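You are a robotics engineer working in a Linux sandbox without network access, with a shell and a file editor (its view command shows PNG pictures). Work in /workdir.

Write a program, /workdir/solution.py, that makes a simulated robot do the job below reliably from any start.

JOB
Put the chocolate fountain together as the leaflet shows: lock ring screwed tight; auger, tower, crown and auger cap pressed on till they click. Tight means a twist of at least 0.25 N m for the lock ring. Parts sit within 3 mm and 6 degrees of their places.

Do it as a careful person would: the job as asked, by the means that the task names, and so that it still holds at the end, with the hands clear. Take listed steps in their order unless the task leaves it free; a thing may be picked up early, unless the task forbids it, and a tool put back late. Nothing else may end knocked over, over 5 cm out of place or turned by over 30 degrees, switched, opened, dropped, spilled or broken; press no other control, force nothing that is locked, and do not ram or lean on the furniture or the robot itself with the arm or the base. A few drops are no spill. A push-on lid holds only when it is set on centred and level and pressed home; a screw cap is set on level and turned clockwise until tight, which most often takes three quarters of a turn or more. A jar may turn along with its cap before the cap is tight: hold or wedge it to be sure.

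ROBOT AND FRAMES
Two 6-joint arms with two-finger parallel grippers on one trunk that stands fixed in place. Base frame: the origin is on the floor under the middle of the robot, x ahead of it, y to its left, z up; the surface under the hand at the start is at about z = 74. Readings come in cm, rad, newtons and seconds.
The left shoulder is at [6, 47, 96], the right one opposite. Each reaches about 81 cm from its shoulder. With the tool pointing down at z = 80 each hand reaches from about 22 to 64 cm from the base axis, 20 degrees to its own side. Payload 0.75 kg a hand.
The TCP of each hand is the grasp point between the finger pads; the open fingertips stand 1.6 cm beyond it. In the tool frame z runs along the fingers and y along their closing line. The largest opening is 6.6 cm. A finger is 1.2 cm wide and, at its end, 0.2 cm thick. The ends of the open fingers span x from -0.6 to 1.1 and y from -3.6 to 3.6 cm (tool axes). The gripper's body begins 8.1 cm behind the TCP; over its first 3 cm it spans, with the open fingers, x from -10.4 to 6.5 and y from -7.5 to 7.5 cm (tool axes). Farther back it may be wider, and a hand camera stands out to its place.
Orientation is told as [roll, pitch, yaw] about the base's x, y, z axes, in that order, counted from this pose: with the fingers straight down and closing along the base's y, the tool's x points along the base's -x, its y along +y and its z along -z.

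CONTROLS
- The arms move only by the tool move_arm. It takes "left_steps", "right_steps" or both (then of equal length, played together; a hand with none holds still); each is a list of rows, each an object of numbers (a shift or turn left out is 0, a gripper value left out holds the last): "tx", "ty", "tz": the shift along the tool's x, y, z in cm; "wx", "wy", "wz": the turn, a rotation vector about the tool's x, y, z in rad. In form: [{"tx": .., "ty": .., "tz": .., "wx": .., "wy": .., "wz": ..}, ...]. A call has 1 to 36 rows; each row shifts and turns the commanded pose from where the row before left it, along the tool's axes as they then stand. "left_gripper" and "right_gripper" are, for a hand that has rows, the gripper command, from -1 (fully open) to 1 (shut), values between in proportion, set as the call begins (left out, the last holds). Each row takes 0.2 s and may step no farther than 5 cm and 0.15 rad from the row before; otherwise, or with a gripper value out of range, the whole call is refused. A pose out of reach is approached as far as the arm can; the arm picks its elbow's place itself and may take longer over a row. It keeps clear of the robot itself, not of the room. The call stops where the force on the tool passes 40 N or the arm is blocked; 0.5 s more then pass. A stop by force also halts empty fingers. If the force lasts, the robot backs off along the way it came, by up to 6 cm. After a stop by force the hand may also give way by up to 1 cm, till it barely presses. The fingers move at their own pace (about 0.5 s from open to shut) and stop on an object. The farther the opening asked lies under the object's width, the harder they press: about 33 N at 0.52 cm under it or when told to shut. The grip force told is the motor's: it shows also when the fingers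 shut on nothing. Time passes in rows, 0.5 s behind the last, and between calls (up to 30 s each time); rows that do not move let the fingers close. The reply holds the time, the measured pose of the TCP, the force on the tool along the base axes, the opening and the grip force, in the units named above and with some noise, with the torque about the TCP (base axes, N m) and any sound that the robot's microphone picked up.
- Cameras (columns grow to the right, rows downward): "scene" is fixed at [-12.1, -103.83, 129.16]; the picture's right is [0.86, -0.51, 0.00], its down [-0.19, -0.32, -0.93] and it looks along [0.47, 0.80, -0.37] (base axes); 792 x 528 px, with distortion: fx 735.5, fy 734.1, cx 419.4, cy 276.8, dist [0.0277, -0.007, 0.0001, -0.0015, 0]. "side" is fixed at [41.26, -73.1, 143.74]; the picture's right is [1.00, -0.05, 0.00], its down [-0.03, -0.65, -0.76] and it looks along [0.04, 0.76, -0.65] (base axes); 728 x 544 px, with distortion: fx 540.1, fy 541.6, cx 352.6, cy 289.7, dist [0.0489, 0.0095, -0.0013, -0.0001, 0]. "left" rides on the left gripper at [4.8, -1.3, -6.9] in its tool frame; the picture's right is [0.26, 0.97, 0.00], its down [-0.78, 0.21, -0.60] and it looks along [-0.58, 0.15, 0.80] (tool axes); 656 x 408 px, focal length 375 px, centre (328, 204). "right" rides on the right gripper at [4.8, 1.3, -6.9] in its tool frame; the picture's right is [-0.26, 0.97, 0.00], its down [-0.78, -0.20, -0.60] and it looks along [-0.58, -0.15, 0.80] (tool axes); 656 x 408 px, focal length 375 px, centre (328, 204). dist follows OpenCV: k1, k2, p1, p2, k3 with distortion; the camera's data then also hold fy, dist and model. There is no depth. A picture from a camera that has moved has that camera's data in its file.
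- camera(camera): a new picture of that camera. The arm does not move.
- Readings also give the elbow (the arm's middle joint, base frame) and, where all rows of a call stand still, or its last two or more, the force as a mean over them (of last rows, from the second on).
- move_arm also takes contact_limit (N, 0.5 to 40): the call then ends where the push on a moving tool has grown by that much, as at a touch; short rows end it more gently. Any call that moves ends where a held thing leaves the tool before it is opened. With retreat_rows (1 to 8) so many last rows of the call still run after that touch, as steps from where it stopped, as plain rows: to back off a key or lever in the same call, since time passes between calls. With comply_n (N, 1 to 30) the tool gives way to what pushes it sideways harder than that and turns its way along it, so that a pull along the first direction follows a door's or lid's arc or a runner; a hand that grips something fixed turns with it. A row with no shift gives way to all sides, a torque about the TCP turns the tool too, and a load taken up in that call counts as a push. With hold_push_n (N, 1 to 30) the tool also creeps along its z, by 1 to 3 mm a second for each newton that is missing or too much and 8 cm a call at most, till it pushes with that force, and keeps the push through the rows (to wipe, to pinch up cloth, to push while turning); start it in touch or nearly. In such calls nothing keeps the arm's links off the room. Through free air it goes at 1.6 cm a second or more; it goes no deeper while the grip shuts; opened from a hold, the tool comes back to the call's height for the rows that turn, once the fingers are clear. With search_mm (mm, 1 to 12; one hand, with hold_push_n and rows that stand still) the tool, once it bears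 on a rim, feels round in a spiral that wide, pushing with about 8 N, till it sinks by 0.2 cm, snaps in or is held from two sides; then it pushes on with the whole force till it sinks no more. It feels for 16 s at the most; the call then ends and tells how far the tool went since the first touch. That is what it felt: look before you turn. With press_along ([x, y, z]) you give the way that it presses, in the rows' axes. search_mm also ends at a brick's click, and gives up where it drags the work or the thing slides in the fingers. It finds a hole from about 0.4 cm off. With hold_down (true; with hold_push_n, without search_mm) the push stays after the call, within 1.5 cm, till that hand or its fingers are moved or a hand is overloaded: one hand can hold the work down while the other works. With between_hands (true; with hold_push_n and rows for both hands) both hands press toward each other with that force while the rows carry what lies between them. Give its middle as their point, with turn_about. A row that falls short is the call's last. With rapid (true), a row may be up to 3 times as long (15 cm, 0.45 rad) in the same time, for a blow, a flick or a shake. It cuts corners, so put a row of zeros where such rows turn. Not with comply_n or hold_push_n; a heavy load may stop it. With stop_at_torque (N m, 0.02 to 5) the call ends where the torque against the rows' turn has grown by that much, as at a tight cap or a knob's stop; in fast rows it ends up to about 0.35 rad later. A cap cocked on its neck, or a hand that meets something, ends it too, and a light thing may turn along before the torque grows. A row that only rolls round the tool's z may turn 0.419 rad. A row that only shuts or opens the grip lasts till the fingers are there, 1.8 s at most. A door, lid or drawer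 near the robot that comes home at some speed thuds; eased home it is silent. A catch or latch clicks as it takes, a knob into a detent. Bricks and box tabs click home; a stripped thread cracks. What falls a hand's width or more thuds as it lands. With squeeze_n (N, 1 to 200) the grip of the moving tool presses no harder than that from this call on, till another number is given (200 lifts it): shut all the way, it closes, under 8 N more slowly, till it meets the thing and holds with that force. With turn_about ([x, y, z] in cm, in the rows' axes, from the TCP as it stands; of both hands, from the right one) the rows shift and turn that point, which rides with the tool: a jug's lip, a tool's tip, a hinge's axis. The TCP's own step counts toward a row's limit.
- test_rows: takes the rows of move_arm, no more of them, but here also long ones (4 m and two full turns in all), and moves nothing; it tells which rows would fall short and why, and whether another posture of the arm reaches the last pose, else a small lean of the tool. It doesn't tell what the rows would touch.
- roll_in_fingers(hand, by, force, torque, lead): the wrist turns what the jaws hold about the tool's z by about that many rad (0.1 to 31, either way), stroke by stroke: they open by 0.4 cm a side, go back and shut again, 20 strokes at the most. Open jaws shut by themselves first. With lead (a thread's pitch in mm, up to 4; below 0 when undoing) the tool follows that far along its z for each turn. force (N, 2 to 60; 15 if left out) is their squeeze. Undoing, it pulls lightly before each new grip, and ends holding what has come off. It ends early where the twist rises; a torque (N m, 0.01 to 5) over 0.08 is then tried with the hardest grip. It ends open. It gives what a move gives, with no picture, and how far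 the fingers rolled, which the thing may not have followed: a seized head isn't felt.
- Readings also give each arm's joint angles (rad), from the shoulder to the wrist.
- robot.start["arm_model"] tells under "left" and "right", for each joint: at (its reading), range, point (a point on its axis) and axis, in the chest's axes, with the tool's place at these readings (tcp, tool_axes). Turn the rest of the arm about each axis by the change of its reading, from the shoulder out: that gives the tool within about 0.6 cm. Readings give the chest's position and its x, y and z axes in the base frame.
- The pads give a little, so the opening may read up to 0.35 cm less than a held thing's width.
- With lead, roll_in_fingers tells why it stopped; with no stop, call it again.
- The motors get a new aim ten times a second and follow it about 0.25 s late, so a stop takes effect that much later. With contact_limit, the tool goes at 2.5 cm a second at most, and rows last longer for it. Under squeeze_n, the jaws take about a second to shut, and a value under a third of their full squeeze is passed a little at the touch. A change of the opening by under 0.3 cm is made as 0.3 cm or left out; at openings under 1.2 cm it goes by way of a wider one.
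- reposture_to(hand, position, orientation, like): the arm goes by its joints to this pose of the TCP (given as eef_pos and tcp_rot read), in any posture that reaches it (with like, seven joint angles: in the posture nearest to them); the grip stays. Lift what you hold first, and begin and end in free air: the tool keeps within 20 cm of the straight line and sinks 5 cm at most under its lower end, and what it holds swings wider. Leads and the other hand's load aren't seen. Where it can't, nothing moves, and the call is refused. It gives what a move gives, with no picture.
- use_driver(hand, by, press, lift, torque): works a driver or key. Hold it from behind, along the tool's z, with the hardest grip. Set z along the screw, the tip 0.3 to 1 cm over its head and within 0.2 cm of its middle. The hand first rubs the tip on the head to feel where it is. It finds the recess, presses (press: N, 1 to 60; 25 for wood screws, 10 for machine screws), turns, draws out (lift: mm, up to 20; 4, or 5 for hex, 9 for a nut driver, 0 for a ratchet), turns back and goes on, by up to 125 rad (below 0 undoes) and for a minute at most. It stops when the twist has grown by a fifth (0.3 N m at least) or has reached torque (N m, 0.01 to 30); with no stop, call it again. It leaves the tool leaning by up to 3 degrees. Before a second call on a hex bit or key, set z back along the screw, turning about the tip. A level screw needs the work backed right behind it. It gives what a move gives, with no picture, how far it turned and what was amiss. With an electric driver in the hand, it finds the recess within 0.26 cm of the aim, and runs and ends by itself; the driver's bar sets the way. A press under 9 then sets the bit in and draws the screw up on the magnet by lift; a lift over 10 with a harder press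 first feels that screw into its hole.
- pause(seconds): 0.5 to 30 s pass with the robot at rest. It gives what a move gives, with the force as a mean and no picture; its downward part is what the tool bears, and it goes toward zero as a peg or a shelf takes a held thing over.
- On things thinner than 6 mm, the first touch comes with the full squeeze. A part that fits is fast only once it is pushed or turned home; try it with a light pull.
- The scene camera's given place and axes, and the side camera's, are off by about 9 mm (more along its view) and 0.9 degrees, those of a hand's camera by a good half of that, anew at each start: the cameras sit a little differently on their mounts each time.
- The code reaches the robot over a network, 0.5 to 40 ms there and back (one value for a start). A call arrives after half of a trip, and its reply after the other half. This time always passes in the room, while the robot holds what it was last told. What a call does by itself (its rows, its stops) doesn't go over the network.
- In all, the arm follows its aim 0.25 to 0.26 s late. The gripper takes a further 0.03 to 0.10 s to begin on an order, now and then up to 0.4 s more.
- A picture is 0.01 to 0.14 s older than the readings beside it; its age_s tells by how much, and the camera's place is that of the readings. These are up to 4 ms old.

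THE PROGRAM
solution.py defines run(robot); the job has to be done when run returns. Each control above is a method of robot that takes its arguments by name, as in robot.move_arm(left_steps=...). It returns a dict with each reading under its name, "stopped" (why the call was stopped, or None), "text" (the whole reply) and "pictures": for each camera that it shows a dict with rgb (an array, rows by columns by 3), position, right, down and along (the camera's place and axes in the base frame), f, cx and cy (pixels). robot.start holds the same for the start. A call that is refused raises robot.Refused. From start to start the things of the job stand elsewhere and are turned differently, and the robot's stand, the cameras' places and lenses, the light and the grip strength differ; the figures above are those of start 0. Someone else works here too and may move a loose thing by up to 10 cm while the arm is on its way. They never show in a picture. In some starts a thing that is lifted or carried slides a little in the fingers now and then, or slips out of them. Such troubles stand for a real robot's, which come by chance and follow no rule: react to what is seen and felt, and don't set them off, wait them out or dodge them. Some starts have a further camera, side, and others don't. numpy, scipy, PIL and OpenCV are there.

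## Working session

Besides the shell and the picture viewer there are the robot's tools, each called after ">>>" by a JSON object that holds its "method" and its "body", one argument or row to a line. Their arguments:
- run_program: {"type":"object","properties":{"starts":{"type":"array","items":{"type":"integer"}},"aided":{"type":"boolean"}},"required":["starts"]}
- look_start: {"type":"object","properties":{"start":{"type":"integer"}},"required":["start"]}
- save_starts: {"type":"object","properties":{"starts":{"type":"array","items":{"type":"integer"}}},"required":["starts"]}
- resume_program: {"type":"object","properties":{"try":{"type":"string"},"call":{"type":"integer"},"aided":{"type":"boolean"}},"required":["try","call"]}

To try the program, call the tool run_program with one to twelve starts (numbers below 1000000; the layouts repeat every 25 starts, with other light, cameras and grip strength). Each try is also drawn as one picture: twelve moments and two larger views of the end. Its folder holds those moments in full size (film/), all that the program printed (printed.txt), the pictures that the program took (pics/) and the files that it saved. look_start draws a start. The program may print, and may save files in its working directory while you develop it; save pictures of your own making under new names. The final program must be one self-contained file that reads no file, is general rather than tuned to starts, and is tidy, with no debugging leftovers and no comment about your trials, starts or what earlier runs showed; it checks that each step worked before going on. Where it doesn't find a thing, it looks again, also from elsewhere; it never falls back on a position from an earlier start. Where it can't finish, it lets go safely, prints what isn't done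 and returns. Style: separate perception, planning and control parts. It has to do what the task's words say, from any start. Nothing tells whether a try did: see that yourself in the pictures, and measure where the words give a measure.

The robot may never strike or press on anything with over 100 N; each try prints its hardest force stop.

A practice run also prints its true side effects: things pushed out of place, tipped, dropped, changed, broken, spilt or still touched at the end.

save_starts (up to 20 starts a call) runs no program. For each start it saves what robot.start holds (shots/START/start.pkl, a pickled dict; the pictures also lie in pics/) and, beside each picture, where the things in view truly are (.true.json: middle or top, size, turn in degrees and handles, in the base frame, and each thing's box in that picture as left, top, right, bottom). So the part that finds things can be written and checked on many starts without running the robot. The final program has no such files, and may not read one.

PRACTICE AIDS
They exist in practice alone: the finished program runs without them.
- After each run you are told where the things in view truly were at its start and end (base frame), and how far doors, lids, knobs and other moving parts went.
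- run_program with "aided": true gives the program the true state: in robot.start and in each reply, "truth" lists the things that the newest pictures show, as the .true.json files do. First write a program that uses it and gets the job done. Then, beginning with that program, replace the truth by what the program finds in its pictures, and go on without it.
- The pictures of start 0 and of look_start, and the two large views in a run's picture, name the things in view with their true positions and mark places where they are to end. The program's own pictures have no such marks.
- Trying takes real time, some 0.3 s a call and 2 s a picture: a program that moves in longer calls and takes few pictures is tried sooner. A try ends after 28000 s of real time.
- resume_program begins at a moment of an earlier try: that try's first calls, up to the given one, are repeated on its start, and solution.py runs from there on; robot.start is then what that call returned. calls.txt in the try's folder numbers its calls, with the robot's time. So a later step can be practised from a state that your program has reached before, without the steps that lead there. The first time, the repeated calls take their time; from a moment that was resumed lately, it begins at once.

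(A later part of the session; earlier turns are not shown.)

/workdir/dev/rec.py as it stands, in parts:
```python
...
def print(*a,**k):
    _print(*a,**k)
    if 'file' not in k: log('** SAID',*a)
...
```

```bash
cd /workdir; cat src/4_control.py; sed -n 1,200p src/5_job.py
```

```text
# ======================================================================================
# Control
# ======================================================================================

class Rig:
    """The robot with its latest readings."""

    def __init__(self, robot):
        self.robot = robot
        self.chains = {hand: Chain(hand, robot.start) for hand in HANDS}
        self.scene = Scene(self.chains)
        self.model, self.clicks = self.scene.model, 0
        self.note(robot.start)
        self.arms = {hand: Arm(self, hand) for hand in HANDS}

    def listen(self, reply):
        self.clicks += any(sound in reply.get("text", "").partition("heard")[2] for sound in ("click", "snap"))
        return reply

    def note(self, reply):
        self.reply = self.listen(reply)
        self.poses = {hand: frame(reply[hand + "_eef_pos"],
                                  Rotation.from_euler("xyz", reply[hand + "_tcp_rot"]).as_matrix() @ DOWNWARD)
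                      for hand in HANDS}
        self.joints = {hand: self.chains[hand].refined(np.delete(reply[hand + "_joint angles"], 2), self.poses[hand])
                       for hand in HANDS}
        self.widths = {hand: reply[hand + "_width"] for hand in HANDS}
        self.model.moved_to(self.joints)

    def view(self, hand):
        picture = self.listen(self.robot.camera(camera=hand))["pictures"][hand]
        return View(hand, Image(picture["rgb"]), self.joints, self.widths)


class Arm:
    """One soft arm. A joint moves only once its aim leads it by enough to overcome its friction."""

    STIFFNESS = np.array([70.0, 230.0, 220.0, 10.0, 100.0, 8.0])
    FRICTION = np.array([0.23, 0.15, 0.26, 0.17, 0.13, 0.38]) * DEG
    DROOP = np.array([(0, 0, 0), (0.89, 0.58, 0.27), (0, 0.58, 0.2), (0, 0, 0.5), (0, 0, 0.6), (0, 0, 0)]) * DEG / 30
    HARDEST = 33.0
    SCATTER = np.array([0.04, 0.08, 0.08, 0.04, 0.04, 0.05]) * DEG

    def __init__(self, rig, hand):
        self.rig, self.hand, self.chain, self.model = rig, hand, rig.chains[hand], rig.model
        self.aim, self.trim, self.dropped = rig.poses[hand], np.zeros(6), False

    @property
    def q(self):
        return self.rig.joints[self.hand]

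    @property
    def width(self):
        return self.rig.widths[self.hand]

    @property
    def pose(self):
        return self.model.arm(self.hand, self.q)[0]

    def holds(self, width):
        """Whether the fingers still have something of a width between them."""
        return not self.dropped and self.width > width - 0.55

    @property
    def twist(self):
        """The torque against a clockwise turn about the vertical, as the wrist's roll feels it."""
        along = self.pose[:3, 2]
        return along @ self.rig.reply[self.hand + "_wrist_torque"] / along[2]

    def aim_for(self, q, heading=0.0, lead=0.0):
        """The aim that brings the joints to q from one side, against their sag and friction, with some lead."""
        pose, places, axes = self.chain.forward(q)
        links = np.diff([places[0], places[2], places[4], pose[:3, 3]], axis=0)
        sag = (self.DROOP * (axes @ np.cross(links, Z).T)).sum(1)
        friction = self.FRICTION + 0.5 * abs(sag)
        return q + sag + self.trim + lead + friction * (np.tanh(2 * lead / friction) if heading is None else heading)

    def learn(self, miss, heading):
        """Trims the sag, which grows with a load, by how far the joints have missed their goal in free air."""
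        self.trim = np.clip(0.95 * self.trim + 0.15 * miss * abs(heading) * [0, 1, 1, 0, 0, 0], -0.3 * DEG, 0.3 * DEG)

    def went_through(self, reply):
        """Takes a reply in, and tells whether the arm has followed its aim to the end."""
        self.rig.note(reply)
        self.dropped |= "left the tool" in reply["text"]
        if reply["stopped"] or "as far as the arm can" in reply["text"]:
            self.aim = self.rig.poses[self.hand]
            return False
        return True

    def send(self, aims, rest=0, **options):
        """Moves the aim through joint angles. Tells whether the arm went through with it."""
        rows = []
        for pose in (self.chain.forward(aim)[0] for aim in aims):
            change = difference(pose, self.aim)
            count = int(max(norm(change[:3]) / 4.5, norm(change[3:]) / 0.14)) + 1
            for _ in range(count):
                row = np.r_[change[:3] @ self.aim[:3, :3], change[3:] @ self.aim[:3, :3]] / count
                rows.append(dict(zip(("tx", "ty", "tz", "wx", "wy", "wz"), row.tolist())))
                self.aim = nudged(self.aim, change / count)
        rows += [{}] * rest
        return all(self.went_through(self.rig.robot.move_arm(**{self.hand + "_steps": rows[first:first + 36]}, **options))
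                   for first in range(0, len(rows), 36))

    def grip(self, opening):
        """Sets the fingers to an opening; at 0 they shut on what is there. Tells whether they were not stopped."""
        done = (opening and abs(opening - self.width) < 0.1
                or self.send([], rest=1, **{self.hand + "_gripper": float(np.clip(1 - 2 * opening / OPENING, -1, 1))}))
        self.dropped = False
        return done

    def swing(self, q):
        """Goes by the joints through free air, in halves where the robot finds no way for the whole."""
        aim = np.clip(self.aim_for(q, np.clip((q - self.q) / DEG, -1, 1)), Chain.LOW + 0.01, Chain.HIGH - 0.01)
        pose = self.chain.forward(aim)[0]
        angles = Rotation.from_matrix(pose[:3, :3] @ DOWNWARD).as_euler("xyz")
        try:
            reply = self.rig.robot.reposture_to(hand=self.hand, position=pose[:3, 3].tolist(),
                                                orientation=angles.tolist(), like=np.insert(aim, 2, 0).tolist())
        except self.rig.robot.Refused:
            return abs(q - self.q).max() > 15 * DEG and self.swing((self.q + q) / 2) and self.swing(q)
        self.aim = pose
        return self.went_through(reply)

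    def follow(self, path, free=True, force=0.0, point=Z, **options):
        """Moves through joint angles, leading each joint by its friction, and bearing down with a force at a point."""
        headings = np.diff([self.q, *path], axis=0)
        headings = np.sign(headings) * (abs(headings) > 1e-6)
        done = self.send([self.aim_for(q, heading, self.lead(q, force, point)) for q, heading in zip(path, headings)],
                         **options)
        if done and free and path:
            self.learn(path[-1] - self.q, headings[-1])
        return done

    def go(self, path, **options):
        """Follows a path on which nothing should stop the arm."""
        if not self.follow(path, **options):
            raise Setback(f"the {self.hand} hand has lost its load" if self.dropped else
                          f"the {self.hand} arm was stopped")

    def slide(self, rider, goal, pace=1.2, **options):
        """Takes a frame that rides on the tool straight to a goal."""
        path = self.model.line(self.hand, self.q, rider, goal, pace)
        if path is None:
            raise Setback("a straight move leaves the arm's reach")
        still = abs(path[-1] - self.q) < 0.04 * DEG
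        self.go([np.where(still, self.q, q) for q in path], **options)

    def sweep(self, rider, goal):
        """Works a part that bears on a rim through the middle of its goal, and round about it."""
        toward = unit((goal[:3, 3] - (self.pose @ rider)[:3, 3]) * [1, 1, 0] + 1e-6)
        shifts = ([reach * toward for reach in np.arange(-0.1, 0.4, 0.08)]
                  + [rotation(angle * Z) @ toward * (0.4 - 0.025 * angle) for angle in np.arange(0.6, 13, 0.6)])
        path = [self.model.reach(self.hand, self.q, rider, shifted(goal, shift)) for shift in shifts]
        self.go([q for q in path if q is not None], free=False)

    def settle(self, rider, goal, across, along, turn=0.6 * DEG, tries=5):
        """Brings the rider onto the goal's z axis within tolerances, moving as few joints as will do."""
        tolerance = np.array([across, across, along, turn, turn])
        for attempt in range(tries):
            error, slopes = self.model.miss(self.hand, self.q, rider, upright_on(goal, self.pose @ rider))
            error, slopes = error[:5] / tolerance, slopes[:5] / tolerance[:, None]
            if max(norm(error[:2]), abs(error[2]), norm(error[3:])) < 1 + 0.15 * attempt:
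                return True
            scatter = np.linalg.norm(slopes, axis=0) * self.SCATTER
            choices = []
            for used in list(itertools.product((0, 1), repeat=6))[1:]:
                levers = slopes * used
                moves = np.linalg.solve(levers.T @ levers + 100 * np.eye(6), levers.T @ error)
                choices.append((norm(levers @ moves - error) ** 2 + (scatter ** 2 + 0.05) @ used
                                + 100 * moves @ moves, moves))
            self.go([self.q + min(choices, key=lambda choice: choice[0])[1]])
        return False

    def lead(self, q, force, point):
        """How far the joints' aims have to lead q for a downward force (N) at a point of the tool."""
        return -force * self.model.levers(self.hand, q, point)[2] / 100 / self.STIFFNESS

    def push(self, force, point, rows=4, toward=None):
        """Bears down on what the tool touches, and may draw the tool toward a nearby pose as well."""
        q = self.model.reach(self.hand, self.q, None, toward) if toward is not None else None
        lead = self.lead(self.q, force, point) + (0.0 if q is None else q - self.q)
        return self.blend(self.aim_for(self.q, None, lead), rows)

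    def press(self, point):
        """Bears down on a point of the tool, harder at each yield, and keeps the tool from wandering off sideways."""
        start, offset, level = self.pose, np.zeros(6), np.array([1, 1, 0, 1, 1, 1])
        for force in (6, 11, 16, 20, 24, 27, 30, 33, 36):
            drift = difference(start, self.pose) * level
            offset += 0.6 * drift
            if (self.rig.reply[self.hand + "_contact_force"][2] > self.HARDEST
                    or not self.push(force, point, toward=nudged(self.pose, drift + offset))):
                return
            yield True

    def wrench(self, rider, goal):
        """Twists what the fingers hold clockwise while bearing down, so that the base stays. Gives the most twist."""
        self.push(10, rider[:3, 3])
        start, height, most = self.q, self.pose[2, 3], 0.0
        for angle in range(2, 13, 2):
            q = self.model.reach(self.hand, start, rider, spun(goal, -angle * DEG))
            if q is None or not self.send([self.aim_for(q, None, self.lead(q, 9 + angle, rider[:3, 3]))]):
                break
            most = max(most, (self.twist + self.rig.reply[self.hand + "_wrist_torque"][2]) / 2)
            if most > 0.55 or self.pose[2, 3] < height - 0.25:
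                break
        self.blend(self.aim_for(self.q) + (self.chain.refined(self.q, self.aim) - self.q) * [0, 0, 0, 0, 0, 0.5], 3)
        return most

    def relax(self):
        """Takes the aim back to where the arm is, so that it bears on nothing."""
        return self.blend(self.aim_for(self.q), 3)

    def blend(self, aim, rows):
        last = self.chain.refined(self.q, self.aim)
        return self.send([last + (aim - last) * (k + 1) / rows for k in range(rows)])


# ======================================================================================
# The job
# ======================================================================================

class Scout:
    """Takes the arms about the room and looks with their cameras."""

    def __init__(self, rig, planner):
        self.rig, self.planner = rig, planner
        self.scene, self.model, self.arms = rig.scene, rig.model, rig.arms

    def feel(self):
        """Notices a part that has left the fingers."""
        for hand, arm in self.arms.items():
            name = self.model.held(hand)
            if name and not arm.holds(next(step.grip for step in STEPS if step.name == name)):
                self.scene.lose(name)
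                raise Setback(f"the {name} has slipped out of the fingers")

    def look(self, hand, names=None):
        self.feel()
        return self.scene.study(self.rig.view(hand), names)

    def room(self, hand, **options):
        return Room(self.scene, hand, [self.arms[OTHER[hand]].q], **options)

    def visit(self, hand, goal):
        """Takes an arm to a posture, if there is a clear way."""
        arm = self.arms[hand]
        path = self.planner.route(hand, arm.q, goal, arm.width, self.room(hand)) if abs(goal - arm.q).max() > 2 * DEG else []
        for q in path or []:
            arrived = arm.swing(q)
            self.feel()
            if not arrived:
                raise Setback(f"the {hand} arm was stopped on its way")
        return path is not None

    def travel(self, hand, goal):
        """Takes an arm to a posture, and the other out of its way if need be."""
        if self.visit(hand, goal):
            return
        if not self.model.held(OTHER[hand]):
            self.visit(OTHER[hand], self.planner.overhead(OTHER[hand], HOME[OTHER[hand]]))
        if not self.visit(hand, goal):
            raise Setback(f"the {hand} arm has no clear way")

    def go_home(self, hand):
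        self.travel(hand, self.planner.overhead(hand, HOME[hand]))

    def back_off(self, hand):
        """Draws an empty hand out from among the things."""
        arm = self.arms[hand]
        for goal in (backed(arm.pose, STANDOFF), shifted(arm.pose, Z * LIFT), backed(arm.pose, STANDOFF / 2)):
            if self.model.line(hand, arm.q, None, goal, 1.2):
                return arm.slide(None, goal, free=False)

    def survey(self):
        """Looks the table over, and calibrates the cameras and the arms on what they see."""
        views = []
        for hand in HANDS:
            self.arms[hand].swing(self.planner.overhead(hand, HOME[hand]))
        for hand in HANDS:
            for spot in OVERVIEWS[hand] + [HOME[hand]]:
                self.arms[hand].swing(self.planner.overhead(hand, spot))
                views.append(self.rig.view(hand))
            self.model.mounts[hand] = measure_mount(hand, [(view.image, view.widths[hand]) for view in views[-7::2]])
        self.scene.take_stock(views)
        self.model.moved_to(self.rig.joints)

    def vantages(self, target, distance, elevations):
        """Takes the empty hands in turn to places, well apart, from which they see a point."""
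        hands, taken = [hand for hand in HANDS if not self.model.held(hand)], []
        options = [(cost, hand, q, bearing) for hand in hands for cost, q, bearing
                   in self.planner.viewpoints(hand, target, distance, elevations, Room(self.scene, hand))]
        for _, hand, q, bearing in sorted(options, key=lambda option: option[0]):
            if all(np.cos(bearing - other) < 0.6 for other in taken) and self.approach(hand, q):
                taken.append(bearing)
                yield hand

    def approach(self, hand, q):
        """Takes an empty hand to a posture to look from, with the other one out of the way."""
        if not self.model.held(OTHER[hand]):
            self.go_home(OTHER[hand])
        self.arms[hand].grip(OPENING)
        return self.room(hand).clearance(q, OPENING) > 2 and self.visit(hand, q)

    def round_about(self, name, distance, elevations, count):
        """Takes the empty hands to some places from which they see where a part is held to be."""
        middle = apply(self.model.pose(name), SHAPES[name].middle)
        return itertools.islice(self.vantages(middle, distance, elevations), count)

    def outlooks(self, name):
        """Takes the empty hands round a part's last place, then all over the table."""
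        hands = HANDS
        if name in self.model.parents:
            yield from self.round_about(name, 36, (62, 74, 86), 2)
            yield from self.round_about(name, 28, (35, 50), 2)
            hands = HANDS if self.model.pose(name)[1, 3] > 0 else HANDS[::-1]
        for hand in hands:
            for spot in OVERVIEWS[hand] + [HOME[hand]]:
                if not self.model.held(hand) and self.approach(hand, self.planner.overhead(hand, spot)):
                    yield hand

    def search(self, view, name):
        """Looks for a part in a picture, in every place and pose that it may have got into."""
        scene = self.scene
        if name == "base":
            return scene.search_base(view) if "basin" in scene.fixed else scene.search([view], name)
        return (name == "auger" and scene.search([view], name) or scene.search([view], name, toppled=True)
                or scene.search_fountain(view, name, self.planner.ledges(name)))

    def find(self, name):
        """Looks for a part from place to place, and confirms a sighting from close by. Tells whether it was found."""
        model, scene = self.model, self.scene
        sign = "basin" if name == "base" and "basin" in scene.fixed else name
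        for hand in self.outlooks(name):
            view = self.rig.view(hand)
            scene.study(view, model.parents.keys() - {name})
            scene.carve(view)
            if self.search(view, name):
                if any(self.look(eye).get(sign) for eye in self.round_about(sign, 28, (45, 60), 2)):
                    scene.terrain.clear_around(apply(model.pose(sign), SHAPES[sign].inside))
                    return True
                scene.doubtful.add(name)
        return False

    def look_past(self, name):
        """Looks across a part from low down, which shows how low the things beside it are."""
        for hand in self.round_about(name, 28, (28, 40), 4):
            view = self.rig.view(hand)
            self.scene.study(view)
            self.scene.carve(view)

    def watch(self, hand, target, names, postures, unlike):
        """Takes a hand to where its camera best sees some parts, off a bearing and clear of the other arm's postures."""
        self.arms[hand].grip(OPENING)
        options = sorted(((cost + 2 * np.cos(bearing - unlike) ** 2, q) for cost, q, bearing
                          in self.planner.viewpoints(hand, target, 22, (14, 26, 38), Room(self.scene, hand, postures))),
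                         key=lambda option: option[0])[:40]
        options.sort(key=lambda option: option[0] - 3 * np.sqrt(self.scene.outlook(hand, option[1], self.rig.widths, names)).sum())
        if not any(self.visit(hand, q) for _, q in options[:6]):
            self.go_home(hand)


class Job:
    """Works through the leaflet."""

    HOVER, STRIDE = 0.35, 2.0

    def __init__(self, robot):
        self.rig = Rig(robot)
        self.scene, self.model, self.arms = self.rig.scene, self.rig.model, self.rig.arms
        self.planner = Planner(self.scene)
        self.scout = Scout(self.rig, self.planner)
        self.grasp, self.upset, self.tight, self.clicks = None, None, False, 0

    @property
    def arm(self):
        """The arm that works on the present part."""
        return self.arms[self.grasp.hand]

    # ---------------------------------------------------------------- where a part is

    def level(self, name, host, height):
        """The pose that a part has at a height on another part's axis."""
        return upright_on(self.model.pose(host) @ frame(Z * height), self.model.pose(name))

    def height(self, name, host):
        return (inverse(self.model.pose(host)) @ self.model.pose(name))[2, 3]

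    def is_past(self, step, host, height):
        """Whether the part is on the fountain's axis and through a gate."""
        x, y, z = (inverse(self.model.pose(host)) @ self.model.pose(step.name))[:3, 3]
        return np.hypot(x, y) < 0.6 and z < height - 0.35

    def is_seated(self, step):
        pose, seat = self.model.pose(step.name), self.level(step.name, step.host, step.seat)
        miss = apply(pose, SHAPES[step.name].middle) - apply(seat, SHAPES[step.name].middle)
        return norm(miss[:2]) < 0.3 and abs(miss[2]) < 0.27 and pose[:3, 2] @ seat[:3, 2] > np.cos(5 * DEG)

    def is_fast(self, step):
        return {"rest": True, "screw": self.tight, "click": self.rig.clicks > self.clicks}[step.finish]

    def check(self, step):
        """Looks at the part and the fountain with both cameras. Tells whether the part was seen."""
        name, fountain = step.name, ["base", *self.scene.fixed]
        for _ in range(2):
            verdicts = [self.scout.look(eye, [name] + fountain) for eye in (self.grasp.hand, OTHER[self.grasp.hand])]
            missed = [names[0] for names in ([name], fountain)
                      if {verdict.get(other) for verdict in verdicts for other in names} - {None} == {False}]
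            if not missed:
                return any(verdict.get(name) for verdict in verdicts)
            for other in missed:
                self.model.loosen(other, 3 * self.scene.disturbance(other))
        self.scene.doubtful.update(other for other in missed if self.model.parents[other] not in HANDS)
        raise Setback(f"the {missed[-1]} is not where it should be")

    def inspect(self, step):
```

```bash
cd /workdir; sed -n 200,530p src/5_job.py; cat dev/rec.py dev/drop.py dev/res.sh
```

```text
    def inspect(self, step):
        """Looks afresh at a part on the fountain, from two sides."""
        self.model.loosen(step.name, spread_of(0.3, 0.04))
        for eye in self.scout.round_about(step.name, 22, (14, 26, 38), 2):
            self.scout.look(eye, [step.name, "base", *self.scene.fixed])

    def watch(self, step, host, height, aside=0.0):
        """Has the free hand watch a spot on the fountain's axis, square to the other camera or aside from that."""
        name, model, hand = step.name, self.model, self.grasp.hand
        descent = model.line(hand, self.arm.q, model.local(name), self.level(name, step.host, step.seat), 4) or []
        target = apply(model.pose(host), Z * (height + 1))
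        heading = np.arctan2(*(target - model.camera(hand)[:3, 3])[1::-1])
        self.scout.watch(OTHER[hand], target, [name, host], [self.arm.q] + descent, heading + aside)

    # ---------------------------------------------------------------- taking and letting go

    def reach_for(self, step, grasps, short=0.0):
        """Brings the open fingers to the part by the best of some grasps, or short of it by a height."""
        name, scout, doubts = step.name, self.scout, set(self.scene.doubtful)
        if not grasps:
            self.scene.doubtful.add(name)
            raise Setback(f"the {name} is out of reach")
        self.grasp = grasp = grasps[0]
        axis = self.model.pose(name)[:3, 2]
        scout.go_home(OTHER[grasp.hand])
        self.arm.grip(OPENING if short else grasp.hold.opening)
        scout.travel(grasp.hand, grasp.approach)
        for gap in (2.5, 0, None):
            if not scout.look(grasp.hand).get(name) and gap is not None:
                self.scene.doubtful.add(name)
            if self.scene.doubtful - doubts:
                raise Setback(f"the {min(self.scene.doubtful - doubts)} is not where it was")
            if self.model.pose(name)[:3, 2] @ axis < 0:
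                raise Setback(f"the {name} lies the other way round")
            goal = shifted(spun(self.model.pose(name), grasp.spin), short * Z)
            if gap == 0:
                self.arm.grip(grasp.hold.opening)
            if gap is not None:
                self.arm.slide(grasp.rider, shifted(goal, -gap * (goal @ inverse(grasp.rider))[:3, 2]))
        self.arm.settle(grasp.rider, goal, 0.12, 0.1 + short / 3, 1.2 * DEG, 4)

    def ways_to_take(self, step):
        """The grasps for a part. Where it is hemmed in or far off, any that can shift it will do."""
        grasps = self.planner.grasps(step)
        if not grasps:
            self.scout.look_past(step.name)
            grasps = self.planner.grasps(step) or self.planner.shifts(step)
        if not grasps:
            self.scene.terrain.clear_around(apply(self.model.pose(step.name), SHAPES[step.name].inside), 10, 4)
            grasps = self.planner.grasps(step) or self.planner.shifts(step)
        return grasps

    def take(self, step, grasps):
        """Closes a hand on the part by the best of some grasps."""
        name, model = step.name, self.model
        self.reach_for(step, grasps)
        if not self.arm.grip(step.shut) or not self.arm.holds(step.grip) or self.arm.width > self.grasp.hold.width + 0.6:
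            self.scene.doubtful.add(name)
            raise Setback(f"the fingers have missed the {name}")
        pose = upright_on(model.pose(name), self.arm.pose @ self.grasp.rider)
        model.place(name, self.grasp.hand, pose,
                    Scene.about_grip(inverse(self.arm.pose) @ pose, spread_of((0.15, 0.1, 0.15), (0.03, 0.05, 0.03))))

    def lift(self, name):
        """Lifts the part, and makes sure that it has come along."""
        arm, hand, start = self.arm, self.grasp.hand, self.arm.pose
        arm.slide(None, shifted(start, Z * LIFT))
        for _ in range(3):
            if self.scout.look(hand, [name]).get(name) is not False:
                return
            self.model.loosen(name, 3 * self.scene.disturbance(name))
        arm.slide(None, start, free=False)
        self.let_go(name, None)
        self.scene.lose(name)
        raise Setback(f"the {name} is not seen between the fingers")

    def let_go(self, name, parent):
        pose = self.model.pose(name)
        self.arm.grip(self.grasp.hold.opening)
        self.model.place(name, parent, pose, spread_of((0.06, 0.06, 0.2), 0.015))
        self.scout.back_off(self.grasp.hand)

    def put_down(self, name):
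        """Takes the part off the fountain, if it is over it, and sets it on a free spot of the table."""
        model, arm, hand = self.model, self.arm, self.grasp.hand
        offset = model.pose(name)[:3, 3] - model.pose("base")[:3, 3]
        if norm(offset[:2]) < 3 and offset[2] < self.planner.top(name) + 1:
            arm.slide(model.local(name), shifted(model.pose(name), Z * (self.planner.top(name) + 2 - offset[2])), free=False)
        self.scout.go_home(OTHER[hand])
        for rest, above in itertools.islice(self.planner.free_places(hand, self.scout.room(hand)), 8):
            if self.scout.visit(hand, above):
                self.scout.look(hand, [name])
                arm.slide(model.local(name), shifted(upright_on(rest, model.pose(name)), -0.2 * Z), pace=0.6, free=False)
                return self.let_go(name, None)
        raise Setback(f"there is no place to put the {name} down")

    # ---------------------------------------------------------------- putting a part on

    def bring(self, step):
        """Lifts the part and holds it over the fountain's axis."""
        name, model, arm, hand = step.name, self.model, self.arm, self.grasp.hand
        self.clicks = self.rig.clicks
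        self.lift(name)
        cost, arrival = min(self.planner.arrivals(step, hand, model.local(name), self.grasp.hold.opening, Room(self.scene, hand)),
                            key=lambda item: item[0], default=(np.inf, None))
        if cost == np.inf:
            raise Setback(f"the {name} sits awkwardly in the fingers")
        self.scout.travel(hand, arrival)
        self.check(step)
        self.watch(step, *step.gates[0][:2], aside=np.pi / 2)
        self.check(step)
        arm.slide(model.local(name), self.level(name, "base", self.planner.top(name) + 1))
        self.check(step)

    def lower(self, step, host, height):
        """Takes the part along the axis to a height, in strides, and backs up where it catches."""
        name, model, arm = step.name, self.model, self.arm
        for catches in range(4):
            arm.settle(model.local(name), self.level(name, host, self.height(name, host)), 0.15, 0.5, 1 * DEG, 3)
            while True:
                goal = max(height, self.height(name, host) - self.STRIDE)
                arm.slide(model.local(name), self.level(name, host, goal), pace=0.8)
                self.scout.look(self.grasp.hand, [name, host])
                if self.height(name, host) > goal + 0.7:
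                    break
                if self.height(name, host) < height + 0.3 or goal == height:
                    return
            arm.slide(model.local(name), self.level(name, host, self.height(name, host) + 0.7), pace=0.8)
            self.check(step)
        raise Setback(f"the {name} catches on its way down")

    def thread(self, step, host, height, play):
        """Takes the part through a tight spot."""
        name, model, arm = step.name, self.model, self.arm
        for asides in ([0], [], [1.5, 0], [0.8], [-0.8], [1.5, 0], [0.8], [-0.8]):
            for aside in asides:
                self.watch(step, host, height, aside)
                self.check(step)
            self.lower(step, host, height + self.HOVER)
            self.check(step)
            arm.settle(model.local(name), self.level(name, host, height + self.HOVER), 0.08, 0.25, tries=4)
            arm.slide(model.local(name), self.level(name, host, height - 0.8), pace=0.3, free=False)
            self.check(step)
            if not self.is_past(step, host, height):
                arm.sweep(model.local(name), self.level(name, host, height - 0.7))
                self.check(step)
            if self.is_past(step, host, height):
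                return
            arm.slide(model.local(name), self.level(name, host, height + self.HOVER), pace=0.8, free=False)
        raise Setback(f"the {name} does not go on")

    def set_down(self, step):
        """Lowers a part onto its seat, and eases it home where it sticks."""
        name, model, arm = step.name, self.model, self.arm
        for attempt in range(4):
            if attempt:
                arm.sweep(model.local(name), self.level(name, step.host, step.seat - 0.3 * attempt))
            arm.slide(model.local(name), self.level(name, step.host, step.seat - 0.2), pace=0.5, free=False)
            self.check(step)
            if self.height(name, step.host) < step.seat + 0.2:
                return

    def press(self, step, point):
        """Bears on a point of the tool, harder and harder, till the part clicks."""
        pushes = self.arm.press(point)
        while not self.is_fast(step) and next(pushes, False):
            self.scout.feel()
        self.arm.relax()

    def press_in_grip(self, step):
        name, model = step.name, self.model
        if not self.is_fast(step):
            self.arm.slide(model.local(name), self.level(name, step.host, step.seat), pace=0.3, free=False)
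        self.press(step, apply(model.local(name), Z * self.grasp.hold.height))
        self.check(step)

    def press_from_above(self, step):
        """Pushes a part home with the fingertips, where it might slip through a grip."""
        self.reach_for(step, self.planner.prods(step), short=0.5)
        grasp = self.grasp
        self.arm.slide(grasp.rider, shifted(spun(self.model.pose(step.name), grasp.spin), -0.25 * Z), pace=0.3, free=False)
        self.press(step, np.array([0.8, 0, FINGERTIP]))
        self.scout.back_off(grasp.hand)
        self.arm.grip(OPENING)

    def screw(self, step):
        """Turns the lock ring down stroke by stroke until it is tight."""
        name, model, arm, grasp = step.name, self.model, self.arm, self.grasp
        hand, room = grasp.hand, Room(self.scene, grasp.hand)

        def here():
            return self.level(name, "base", self.height(name, "base"))

        turning = [q for way in (1, -1) for q in self.planner.arc(hand, arm.q, grasp.rider, here(), way, room)[::-3]]
        self.scout.watch(OTHER[hand], here()[:3, 3], [name, "base"], [arm.q] + turning, 0.0)
        self.check(step)
        room = self.scout.room(hand)
        for _ in range(40):
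            rider = model.local(name)
            stroke = self.planner.arc(hand, arm.q, rider, here(), -1, room)
            arm.push(8, rider[:3, 3], rows=2)
            stopped = (arm.twist > 0.45
                       or not arm.follow(stroke, free=False, force=8, point=rider[:3, 3], stop_at_torque=0.2)
                       or arm.twist > 0.45)
            arm.relax()
            self.check(step)
            seated, rider, goal = stopped and self.height(name, "base") < step.seat + 0.15, model.local(name), here()
            posture = arm.q
            arm.grip(grasp.hold.width + 1.3)
            if stopped:  # a stop leaves the aim unknown, and a swing sets it anew
                arm.swing(posture)
            back = self.planner.arc(hand, arm.q, grasp.rider, goal, 1, room)
            arm.follow(back[:len(back) // 2 + 2] if seated else back)
            arm.settle(grasp.rider, goal, 0.12, 0.12, 1 * DEG, 4)
            arm.grip(0)
            model.place(name, hand, upright_on(goal, arm.pose @ rider), spread_of(0.05, 0.01))
            self.tight = seated and arm.wrench(model.local(name), here()) > 0.38
            if self.tight:
                return

    # ---------------------------------------------------------------- the steps

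    def put_on(self, step):
        """Takes the part through its gates, and on into its seat if the same grip will do."""
        name, was_on = step.name, self.is_past(step, *step.gates[-1][:2])
        self.take(step, self.ways_to_take(step))
        if not self.is_past(step, *step.gates[0][:2]):
            self.bring(step)
        for _ in range(2):
            for gate in step.gates:
                if not self.is_past(step, *gate[:2]):
                    self.thread(step, *gate)
            if step.finish == "rest":
                self.set_down(step)
            elif step.finish == "click" and not step.prod:
                self.press_in_grip(step)
            elif step.finish == "screw" and was_on:
                self.screw(step)
            if self.is_past(step, *step.gates[-1][:2]):
                return self.let_go(name, "base")
        raise Setback(f"the {name} does not stay on")

    def locate(self, name):
        """Makes sure that the places of a part and of the base are known, and looks for whatever else is in doubt."""
        for other in ["base", name, *self.scene.doubtful]:
            if other not in self.model.parents or other in self.scene.doubtful:
                if not self.scout.find(other) and other in (name, "base"):
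                    raise Setback(f"the {other} is nowhere to be seen")

    def make_ready(self, step):
        """Finds a part, and moves it aside while that can be done if the fountain is going to cut it off."""
        self.locate(step.name)
        if self.planner.is_cut_off(step):
            self.take(step, self.planner.shifts(step))
            self.lift(step.name)
            self.put_down(step.name)

    def mount(self, step):
        """Takes a step on from where its part is now, and checks the outcome."""
        name, scene = step.name, self.scene
        self.locate(name)
        if not self.is_past(step, *step.gates[-1][:2]) and (step.prod or step.finish == "screw"):
            self.put_on(step)
            self.check(step)
        if not (self.is_seated(step) and self.is_fast(step)):
            if step.prod and self.is_past(step, *step.gates[-1][:2]):
                self.press_from_above(step)
            else:
                self.put_on(step)
            if not self.check(step):
                scene.doubtful.add(name)
                raise Setback(f"the {name} is not to be seen on the fountain")
            if not self.is_seated(step):
                self.inspect(step)
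        if not (self.is_seated(step) and self.is_fast(step)):
            raise Setback(f"the {name} is not home")
        scene.fix(name, self.level(name, step.host, step.seat))

    def free_hands(self, step):
        """Gets the hands free after a setback in a step."""
        name, scout = step.name, self.scout
        if self.model.parents.get(name) in HANDS and not self.arm.holds(step.grip):
            self.scene.lose(name)
        if self.model.parents.get(name) in HANDS:
            self.arm.relax()
            if self.is_past(step, *step.gates[-1][:2]):
                return self.let_go(name, "base")
            return self.put_down(name)
        for hand, arm in self.arms.items():
            if arm.width < OPENING - 0.2 or scout.room(hand).clearance(arm.q, arm.width) < 1.5:
                arm.grip(max(arm.width, self.grasp.hold.opening if self.grasp else OPENING))
                scout.back_off(hand)

    def withdraw(self, step):
        for hand in HANDS:
            self.scout.go_home(hand)

    def accomplish(self, action, step, attempts):
        """Tries an action for a step until it has worked, freeing the hands after each setback. Tells whether it has."""
        self.clicks = self.rig.clicks
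        for _ in range(attempts):
            try:
                if self.upset:
                    self.free_hands(self.upset)
                self.upset = None
                action(step)
                return True
            except Setback as setback:
                print(f"{step.name}: {setback}")
                self.planner.failures += [self.grasp] * bool(self.grasp)
                self.upset = self.upset or step
        return False

    def run(self):
        self.scout.survey()
        for step in STEPS:
            self.accomplish(self.make_ready, step, 2)
        for step in STEPS:
            if not self.accomplish(self.mount, step, 8):
                break
        self.accomplish(self.withdraw, step, 4)
        undone = [step.name for step in STEPS if step.name not in self.scene.fixed]
        print("Not put on: " + ", ".join(undone) if undone else "The fountain is put together.")


def run(robot):
    Job(robot).run()
import pickle,time,traceback,os
np.set_printoptions(linewidth=220,suppress=True,precision=2,floatmode='fixed')
LOG=[]; OUT=open('log.txt','w') if 'OFFLINE' not in globals() else sys.stdout; NOW={}
def log(*a,**k): print(*a,file=OUT,**k); OUT.flush()
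def fmt(v,n=2): return '('+' '.join('%.*f'%(n,x) for x in v)+')'
class Recorder:
    def __init__(s,robot): s.robot=robot; s.start=robot.start; s.Refused=robot.Refused; s.n=0; s.pics=0; LOG.append(('start',{},s.strip(robot.start)))
    def strip(s,r): return {k:({c:{a:b for a,b in p.items() if a!='rgb'} for c,p in v.items()} if k=='pictures' else v) for k,v in r.items()}
    def __getattr__(s,name):
        f=getattr(s.robot,name)
        def g(**kw):
            try: r=f(**kw)
            except s.Refused as e: LOG.append((name,kw,str(e))); log('REFUSED',name,e); raise
            s.n+=1; LOG.append((name,kw,s.strip(r)))
            if name=='camera':
                log(f'  #{s.n} P{s.pics}',kw['camera'][0],end=' '); s.pics+=1
                if 'truth' in r: NOW['truth']=r['truth']
            else:
                NOW['t']=r['t']
                h=kw.get('hand') or ('left' if 'left_steps' in kw else 'right')
                extra=[l for l in r['text'].split('\n') if l.strip() and not l.startswith(('stops so far','t:','left_','right_','chest','left joints','right joints'))]
                log(f"  #{s.n} t={r['t']} {name[:4]} {h[0]}{len(kw.get(h+'_steps',[]))}",fmt(r[h+'_eef_pos']),'F'+fmt(r[h+'_contact_force'],0),'T%.2f'%r[h+'_wrist_torque'][2],'w',r[h+'_width'],r[h+'_finger_force'],*extra)
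            return r
        return g
TN={'fountain base':'base','fountain basin':'basin','fountain tower':'tower','fountain crown':'crown','auger block':'block'}
def true_rel(name):
    T={TN.get(t['name'],t['name']):t for t in NOW.get('truth',[])}
    if name in T and 'base' in T:
        c=np.array(T[name]['centre'])-T['base']['centre']+[0,0,5-SHAPES[name].height/2]
        return f" TRUE{fmt(c,1)} tilt {T[name]['tilt']} yaw {T[name]['yaw']} baseyaw {T['base']['yaw']}"
    return ''
def rel(job,name):
    m=job.model; p,b=m.pose(name),m.pose('base')
    return f"{name} mid{fmt(apply(p,SHAPES[name].middle)-b[:3,3]-SHAPES[name].middle)} foot{fmt((p[:3,3]-b[:3,3])[:2])} lean{fmt(np.degrees(p[:2,2]),1)}"+true_rel(name)
def wrap(cls,name,before=None,after=None):
    f=getattr(cls,name)
    def g(s,*a,**k):
        if before: before(s,*a,**k)
        r=f(s,*a,**k)
        if after: after(s,r,*a,**k)
        return r
    setattr(cls,name,g)
Scene.report=lambda s,v,n,f: log(f'{n}:{f.quality:.2f}/{f.count}',end=' ')
wrap(Scene,'study',after=lambda s,r,*a,**k: log('NOT '+str([n for n in r if not r[n]]) if not all(r.values()) else ''))
wrap(Model,'absorb',after=lambda s,r,*a,**k: r and log('(disturbed)',end=' '))
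for _c,_n in [(Job,n) for n in ('take','bring','thread','press','press_from_above','screw','let_go','mount','set_down','free_hands','put_down','withdraw')]+[(Scout,n) for n in ('watch','survey','find')]+[(Arm,'sweep')]:
    wrap(_c,_n,before=lambda s,*a,_n=_n,**k: log('==',_n,*[x.name if isinstance(x,Step) else x for x in a if isinstance(x,(Step,str,float))]))
wrap(Job,'check',after=lambda s,r,step: log('    >',rel(s,step.name)))
wrap(Job,'reach_for',after=lambda s,w,*a,**k: log('    took',(w:=s.grasp).hand,'tilt %.0f cost %.1f'%(np.degrees(w.tilt),w.cost)))
wrap(Arm,'wrench',after=lambda s,r,*a: log('    WRENCH',r))
wrap(Scene,'fix',before=lambda s,n,p: log('** FIXED',n,fmt(difference(s.model.pose(n),p)*[1,1,1,57,57,57]),true_rel(n),'t',NOW.get('t')))
_print=print
def print(*a,**k):
    _print(*a,**k)
    if 'file' not in k: log('** SAID',*a)
wrap(Arm,'learn',before=lambda s,miss,heading: log('      miss',fmt(np.degrees(miss)),fmt(heading,0)) if NOW.get('v') else None)
def _settled(s,r,rider,goal,*a,**k):
    e=s.model.miss(s.hand,s.q,rider,upright_on(goal,s.pose@rider))[0]; log('    settled',r,fmt(e[:3]),fmt(np.degrees(e[3:5]),1),'q',fmt(np.degrees(s.q),0))
wrap(Arm,'settle',after=_settled)
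MOVES=[]
def _spy(name):
    f=getattr(Arm,name)
    def g(s,path,*a,**k):
        q0,b,w=s.q,s.trim,0; r=f(s,path,*a,**k); p=path if name=='follow' else [path]
        if len(p): MOVES.append(dict(kind=name,h=s.hand,q0=q0,path=np.array(p),bias=b,band=w,q=s.q,free=k.get('free',True),done=r,load=s.model.held(s.hand)))
        return r
    setattr(Arm,name,g)
_spy('follow'); _spy('swing')
def recorded(main):
    def run(robot):
        t=time.process_time()
        try: main(Recorder(robot))
        except Exception: log(''.join(l+'\n' for l in traceback.format_exc().split('\n') if l.strip(' ~^') and ', in g' not in l and 'r=f(' not in l)); print(traceback.format_exc()[-100:])
        log('cpu',time.process_time()-t)
        if 'OFFLINE' not in globals(): pickle.dump(LOG,open('log.pkl','wb')); pickle.dump(list(SNAPS.values()),open('models.pkl','wb'))
    return run
def snapshot(job,tag):
    m=job.model
    st=dict(model={k:getattr(m,k) for k in ('mounts','state','covariance','parents','anchors','joints')},heights=np.float16(job.scene.terrain.heights),
        scene={k:v for k,v in vars(job.scene).items() if isinstance(v,(set,list))},
        arms={h:{k:v for k,v in vars(a).items() if isinstance(v,(np.ndarray,float,int,bool,type(None)))} for h,a in job.arms.items()},
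        reply={k:v for k,v in job.rig.reply.items() if k not in('pictures','truth')},start={k:v for k,v in LOG[0][2].items() if k not in('pictures','truth')},
        job={k:v for k,v in vars(job).items() if isinstance(v,(set,list,float,int))})
    f='state_%s.pkl'%tag.replace(' ','_')
    if 'OFFLINE' not in globals() and not os.path.exists(f): pickle.dump(st,open(f,'wb'))
wrap(Job,'accomplish',before=lambda s,action,step,*a: snapshot(s,step.name if a[0]>4 else 'ready' if a[0]<3 else 'end'))
wrap(Planner,'is_cut_off',after=lambda s,r,step: r and log('** CUT OFF',step.name))
def revive(st,robot):
    robot.start=st['start']; job=_init(robot)
    job.rig.note(st['reply']); vars(job.model).update(st['model']); job.scene.terrain.heights=st['heights'].astype(float); vars(job.scene).update(st['scene']); vars(job).update(st['job'])
    for h,a in job.arms.items(): vars(a).update(st['arms'][h])
    return job
_init=Job
def restore(blob,first):
    import base64,zlib
    st=pickle.loads(zlib.decompress(base64.b64decode(blob)))
    def make(robot): LOG[0]=('start',{},st['start']); return revive(st,robot)
    Scout.survey=lambda s: None
    f=Job.accomplish; names=[s.name for s in STEPS]
    Job.accomplish=lambda s,action,step,*a: f(s,action,step,*a) if first=='ready' or a[0]>2 and names.index(step.name)>=names.index(first) else True
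    globals()['Job']=make
run=recorded(run)
SNAPS={}
def _snap(s,view,names=None):
    m=s.model; p=sum(n=='camera' for n,k,r in LOG)-1
    SNAPS.setdefault(p,dict(p=p,hand=view.hand,names=names,joints=view.joints,widths=view.widths,doubtful=set(s.doubtful),fixed=list(s.fixed),model=dict(mounts=dict(m.mounts),state=m.state.copy(),covariance=np.float32(m.covariance),parents=dict(m.parents),anchors=dict(m.anchors),joints=dict(m.joints))))
wrap(Scene,'study',before=_snap)
# dev only: lets a part fall, turned by an angle
import os
def dropper(name,angle,height,spot=None):
    f=Job.lift; done=[]
    def lift(s,n):
        f(s,n)
        if n!=name or done: return
        done.append(1); m=s.model; h=s.grasp.hand; rider=m.local(n); room=s.scout.room(h); best=[]
        p=np.r_[spot if spot is not None else m.pose(n)[:2,3],TABLE+height]
        for a,yaw in itertools.product(range(angle,0,-10),range(0,360,15)):
            if best and yaw==0: break
            for spin in range(0,360,15):
                q=s.planner.posture(h,rider,spun(frame(p,rotation(yaw*DEG*Z)@rotation(a*DEG*Y)),spin*DEG))
                if q is not None and room.clearance(q,s.arm.width)>1: best.append((s.planner.strain(q)+.1*q[3]**2+5*m.arm(h,q)[0][2,1]**2,q))
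        log('** DROP options',len(best),a+10)
        for _,q in sorted(best,key=lambda b:b[0])[:10]:
            if s.scout.visit(h,q): break
        s.arm.grip(OPENING); s.arm.send([],rest=5); s.arm.dropped=True; s.rig.view(h)
        log('\n** DROPPED',[ (t['centre'],t['tilt'],t['yaw']) for t in NOW.get('truth',[]) if TN.get(t['name'],t['name'])==n])
        s.scout.feel()
    Job.lift=lift
    g=Planner.blame
    Planner.blame=lambda s,gr: g(s,gr)+(0 if done else 3*abs(gr.tilt-.8))
SGN=[1]
def inverter(name,stages=2):
    f=Job.mount; done=[]
    def mount(s,step):
        if step.name==name and not done:
            done.append(1); SGN[0]=-1
            try:
                for k in range(stages):
                    s.locate(name)
                    s.take(step,[g for g in s.planner.shifts(step) if g.tilt>(0.75,2.0)[k]]); s.lift(name); s.put_down(name); s.scene.doubtful.add(name)
                    s.rig.view(s.grasp.hand); log('\n** LAID',[ (t['centre'],t['tilt'],t['yaw']) for t in NOW.get('truth',[]) if TN.get(t['name'],t['name'])==name])
            finally: SGN[0]=1
            s.scene.lose(name)
        f(s,step)
    Job.mount=mount
#!/bin/bash
# res.sh RUN step 'python line'
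cat /workdir/dev/drop.py > /tmp/hook.py; echo "$3" >> /tmp/hook.py; cd /workdir/dev; python resume.py "$1" "$2" /tmp/hook.py
sed -i 's/awkward = pose/awkward = SGN[0] * pose/' /workdir/solution.py
```

```bash
cd /workdir; cp -r src src_v6; cat dev/ed.py; awk 'length>120{print FILENAME":"FNR": "length}' src/*.py; cat dev/sum.sh; python - <<'E'
import ast,re,glob
s=''.join(open(f).read() for f in sorted(glob.glob('/workdir/src/*.py')))
t=ast.parse(s)
names=set()
for n in ast.walk(t):
    if isinstance(n,(ast.FunctionDef,ast.ClassDef)): names.add(n.name)
    if isinstance(n,ast.Name) and isinstance(n.ctx,ast.Store) and n.id.isupper(): names.add(n.id)
    if isinstance(n,ast.Attribute) and isinstance(n.ctx,ast.Store): names.add(n.attr)
print('unused',[n for n in names if len(re.findall(r'\b'+n+r'\b',s))<2])
for f in ast.walk(t):
    if isinstance(f,ast.FunctionDef):
        st={n.id for n in ast.walk(f) if isinstance(n,ast.Name) and isinstance(n.ctx,ast.Store)}|{a.arg for a in f.args.args}
        ld={n.id for n in ast.walk(f) if isinstance(n,ast.Name) and isinstance(n.ctx,ast.Load)}
        u=st-ld-{'_','self'}
        if u: print(f.name,u)
E
```

```text
def sub(f,a,b):
    f={'B':'1_base','P':'2_perception','L':'3_planning','C':'4_control','J':'5_job'}.get(f,f); f=f if '/' in f else f'/workdir/src/{f}.py'
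    s=open(f).read(); assert s.count(a)==1,(f,a,s.count(a)); open(f,'w').write(s.replace(a,b))
def between(f,a,b,new):
    f={'B':'1_base','P':'2_perception','L':'3_planning','C':'4_control','J':'5_job'}.get(f,f); f=f if '/' in f else f'/workdir/src/{f}.py'
    s=open(f).read(); assert s.count(a)==1,(f,a,s.count(a)); i=s.index(a); j=s.index(b,i) if b else len(s); open(f,'w').write(s[:i]+new+s[j:])
src/2_perception.py:436: 125
src/2_perception.py:658: 121
src/2_perception.py:661: 121
src/4_control.py:103: 122
src/5_job.py:32: 125
src/5_job.py:137: 121
src/5_job.py:142: 131
src/5_job.py:256: 121
src/5_job.py:287: 125
src/5_job.py:292: 121
src/5_job.py:303: 130
src/5_job.py:380: 123
src/5_job.py:498: 121
#!/bin/bash
# sum.sh RUN...: the outline of runs
for r in "$@"; do echo "--- $r"; grep -E "^\*\*|WRENCH|took|== (sweep|find|put_down)|stopped|thud|crack|Error|snap|== press " /workdir/runs/$r/log.txt | grep -v "stopped.*torque" | sed 's/^ *//; s/\*\* //' | awk '
/^took/{t=t" "substr($2,1,1)$4"/"$6; next} /sweep/{t=t"S"; next} /^== press/{next} /WRENCH/{t=t" W"substr($2,1,4); next}
/heard: snap/{for(i=1;i<=NF;i++) if($i~/^F\(/) t=t" snap("$(i+2); next}
/^FIXED/{printf "%s%s:%s | ", $2, ($3=="cap"?"cap":""), t; t=""; next} {printf "\n   %s ", substr($0,1,120)}'; echo; done
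unused []
report {'view', 'fit', 'name'}
lower {'catches'}
thread {'play'}
withdraw {'step'}
```

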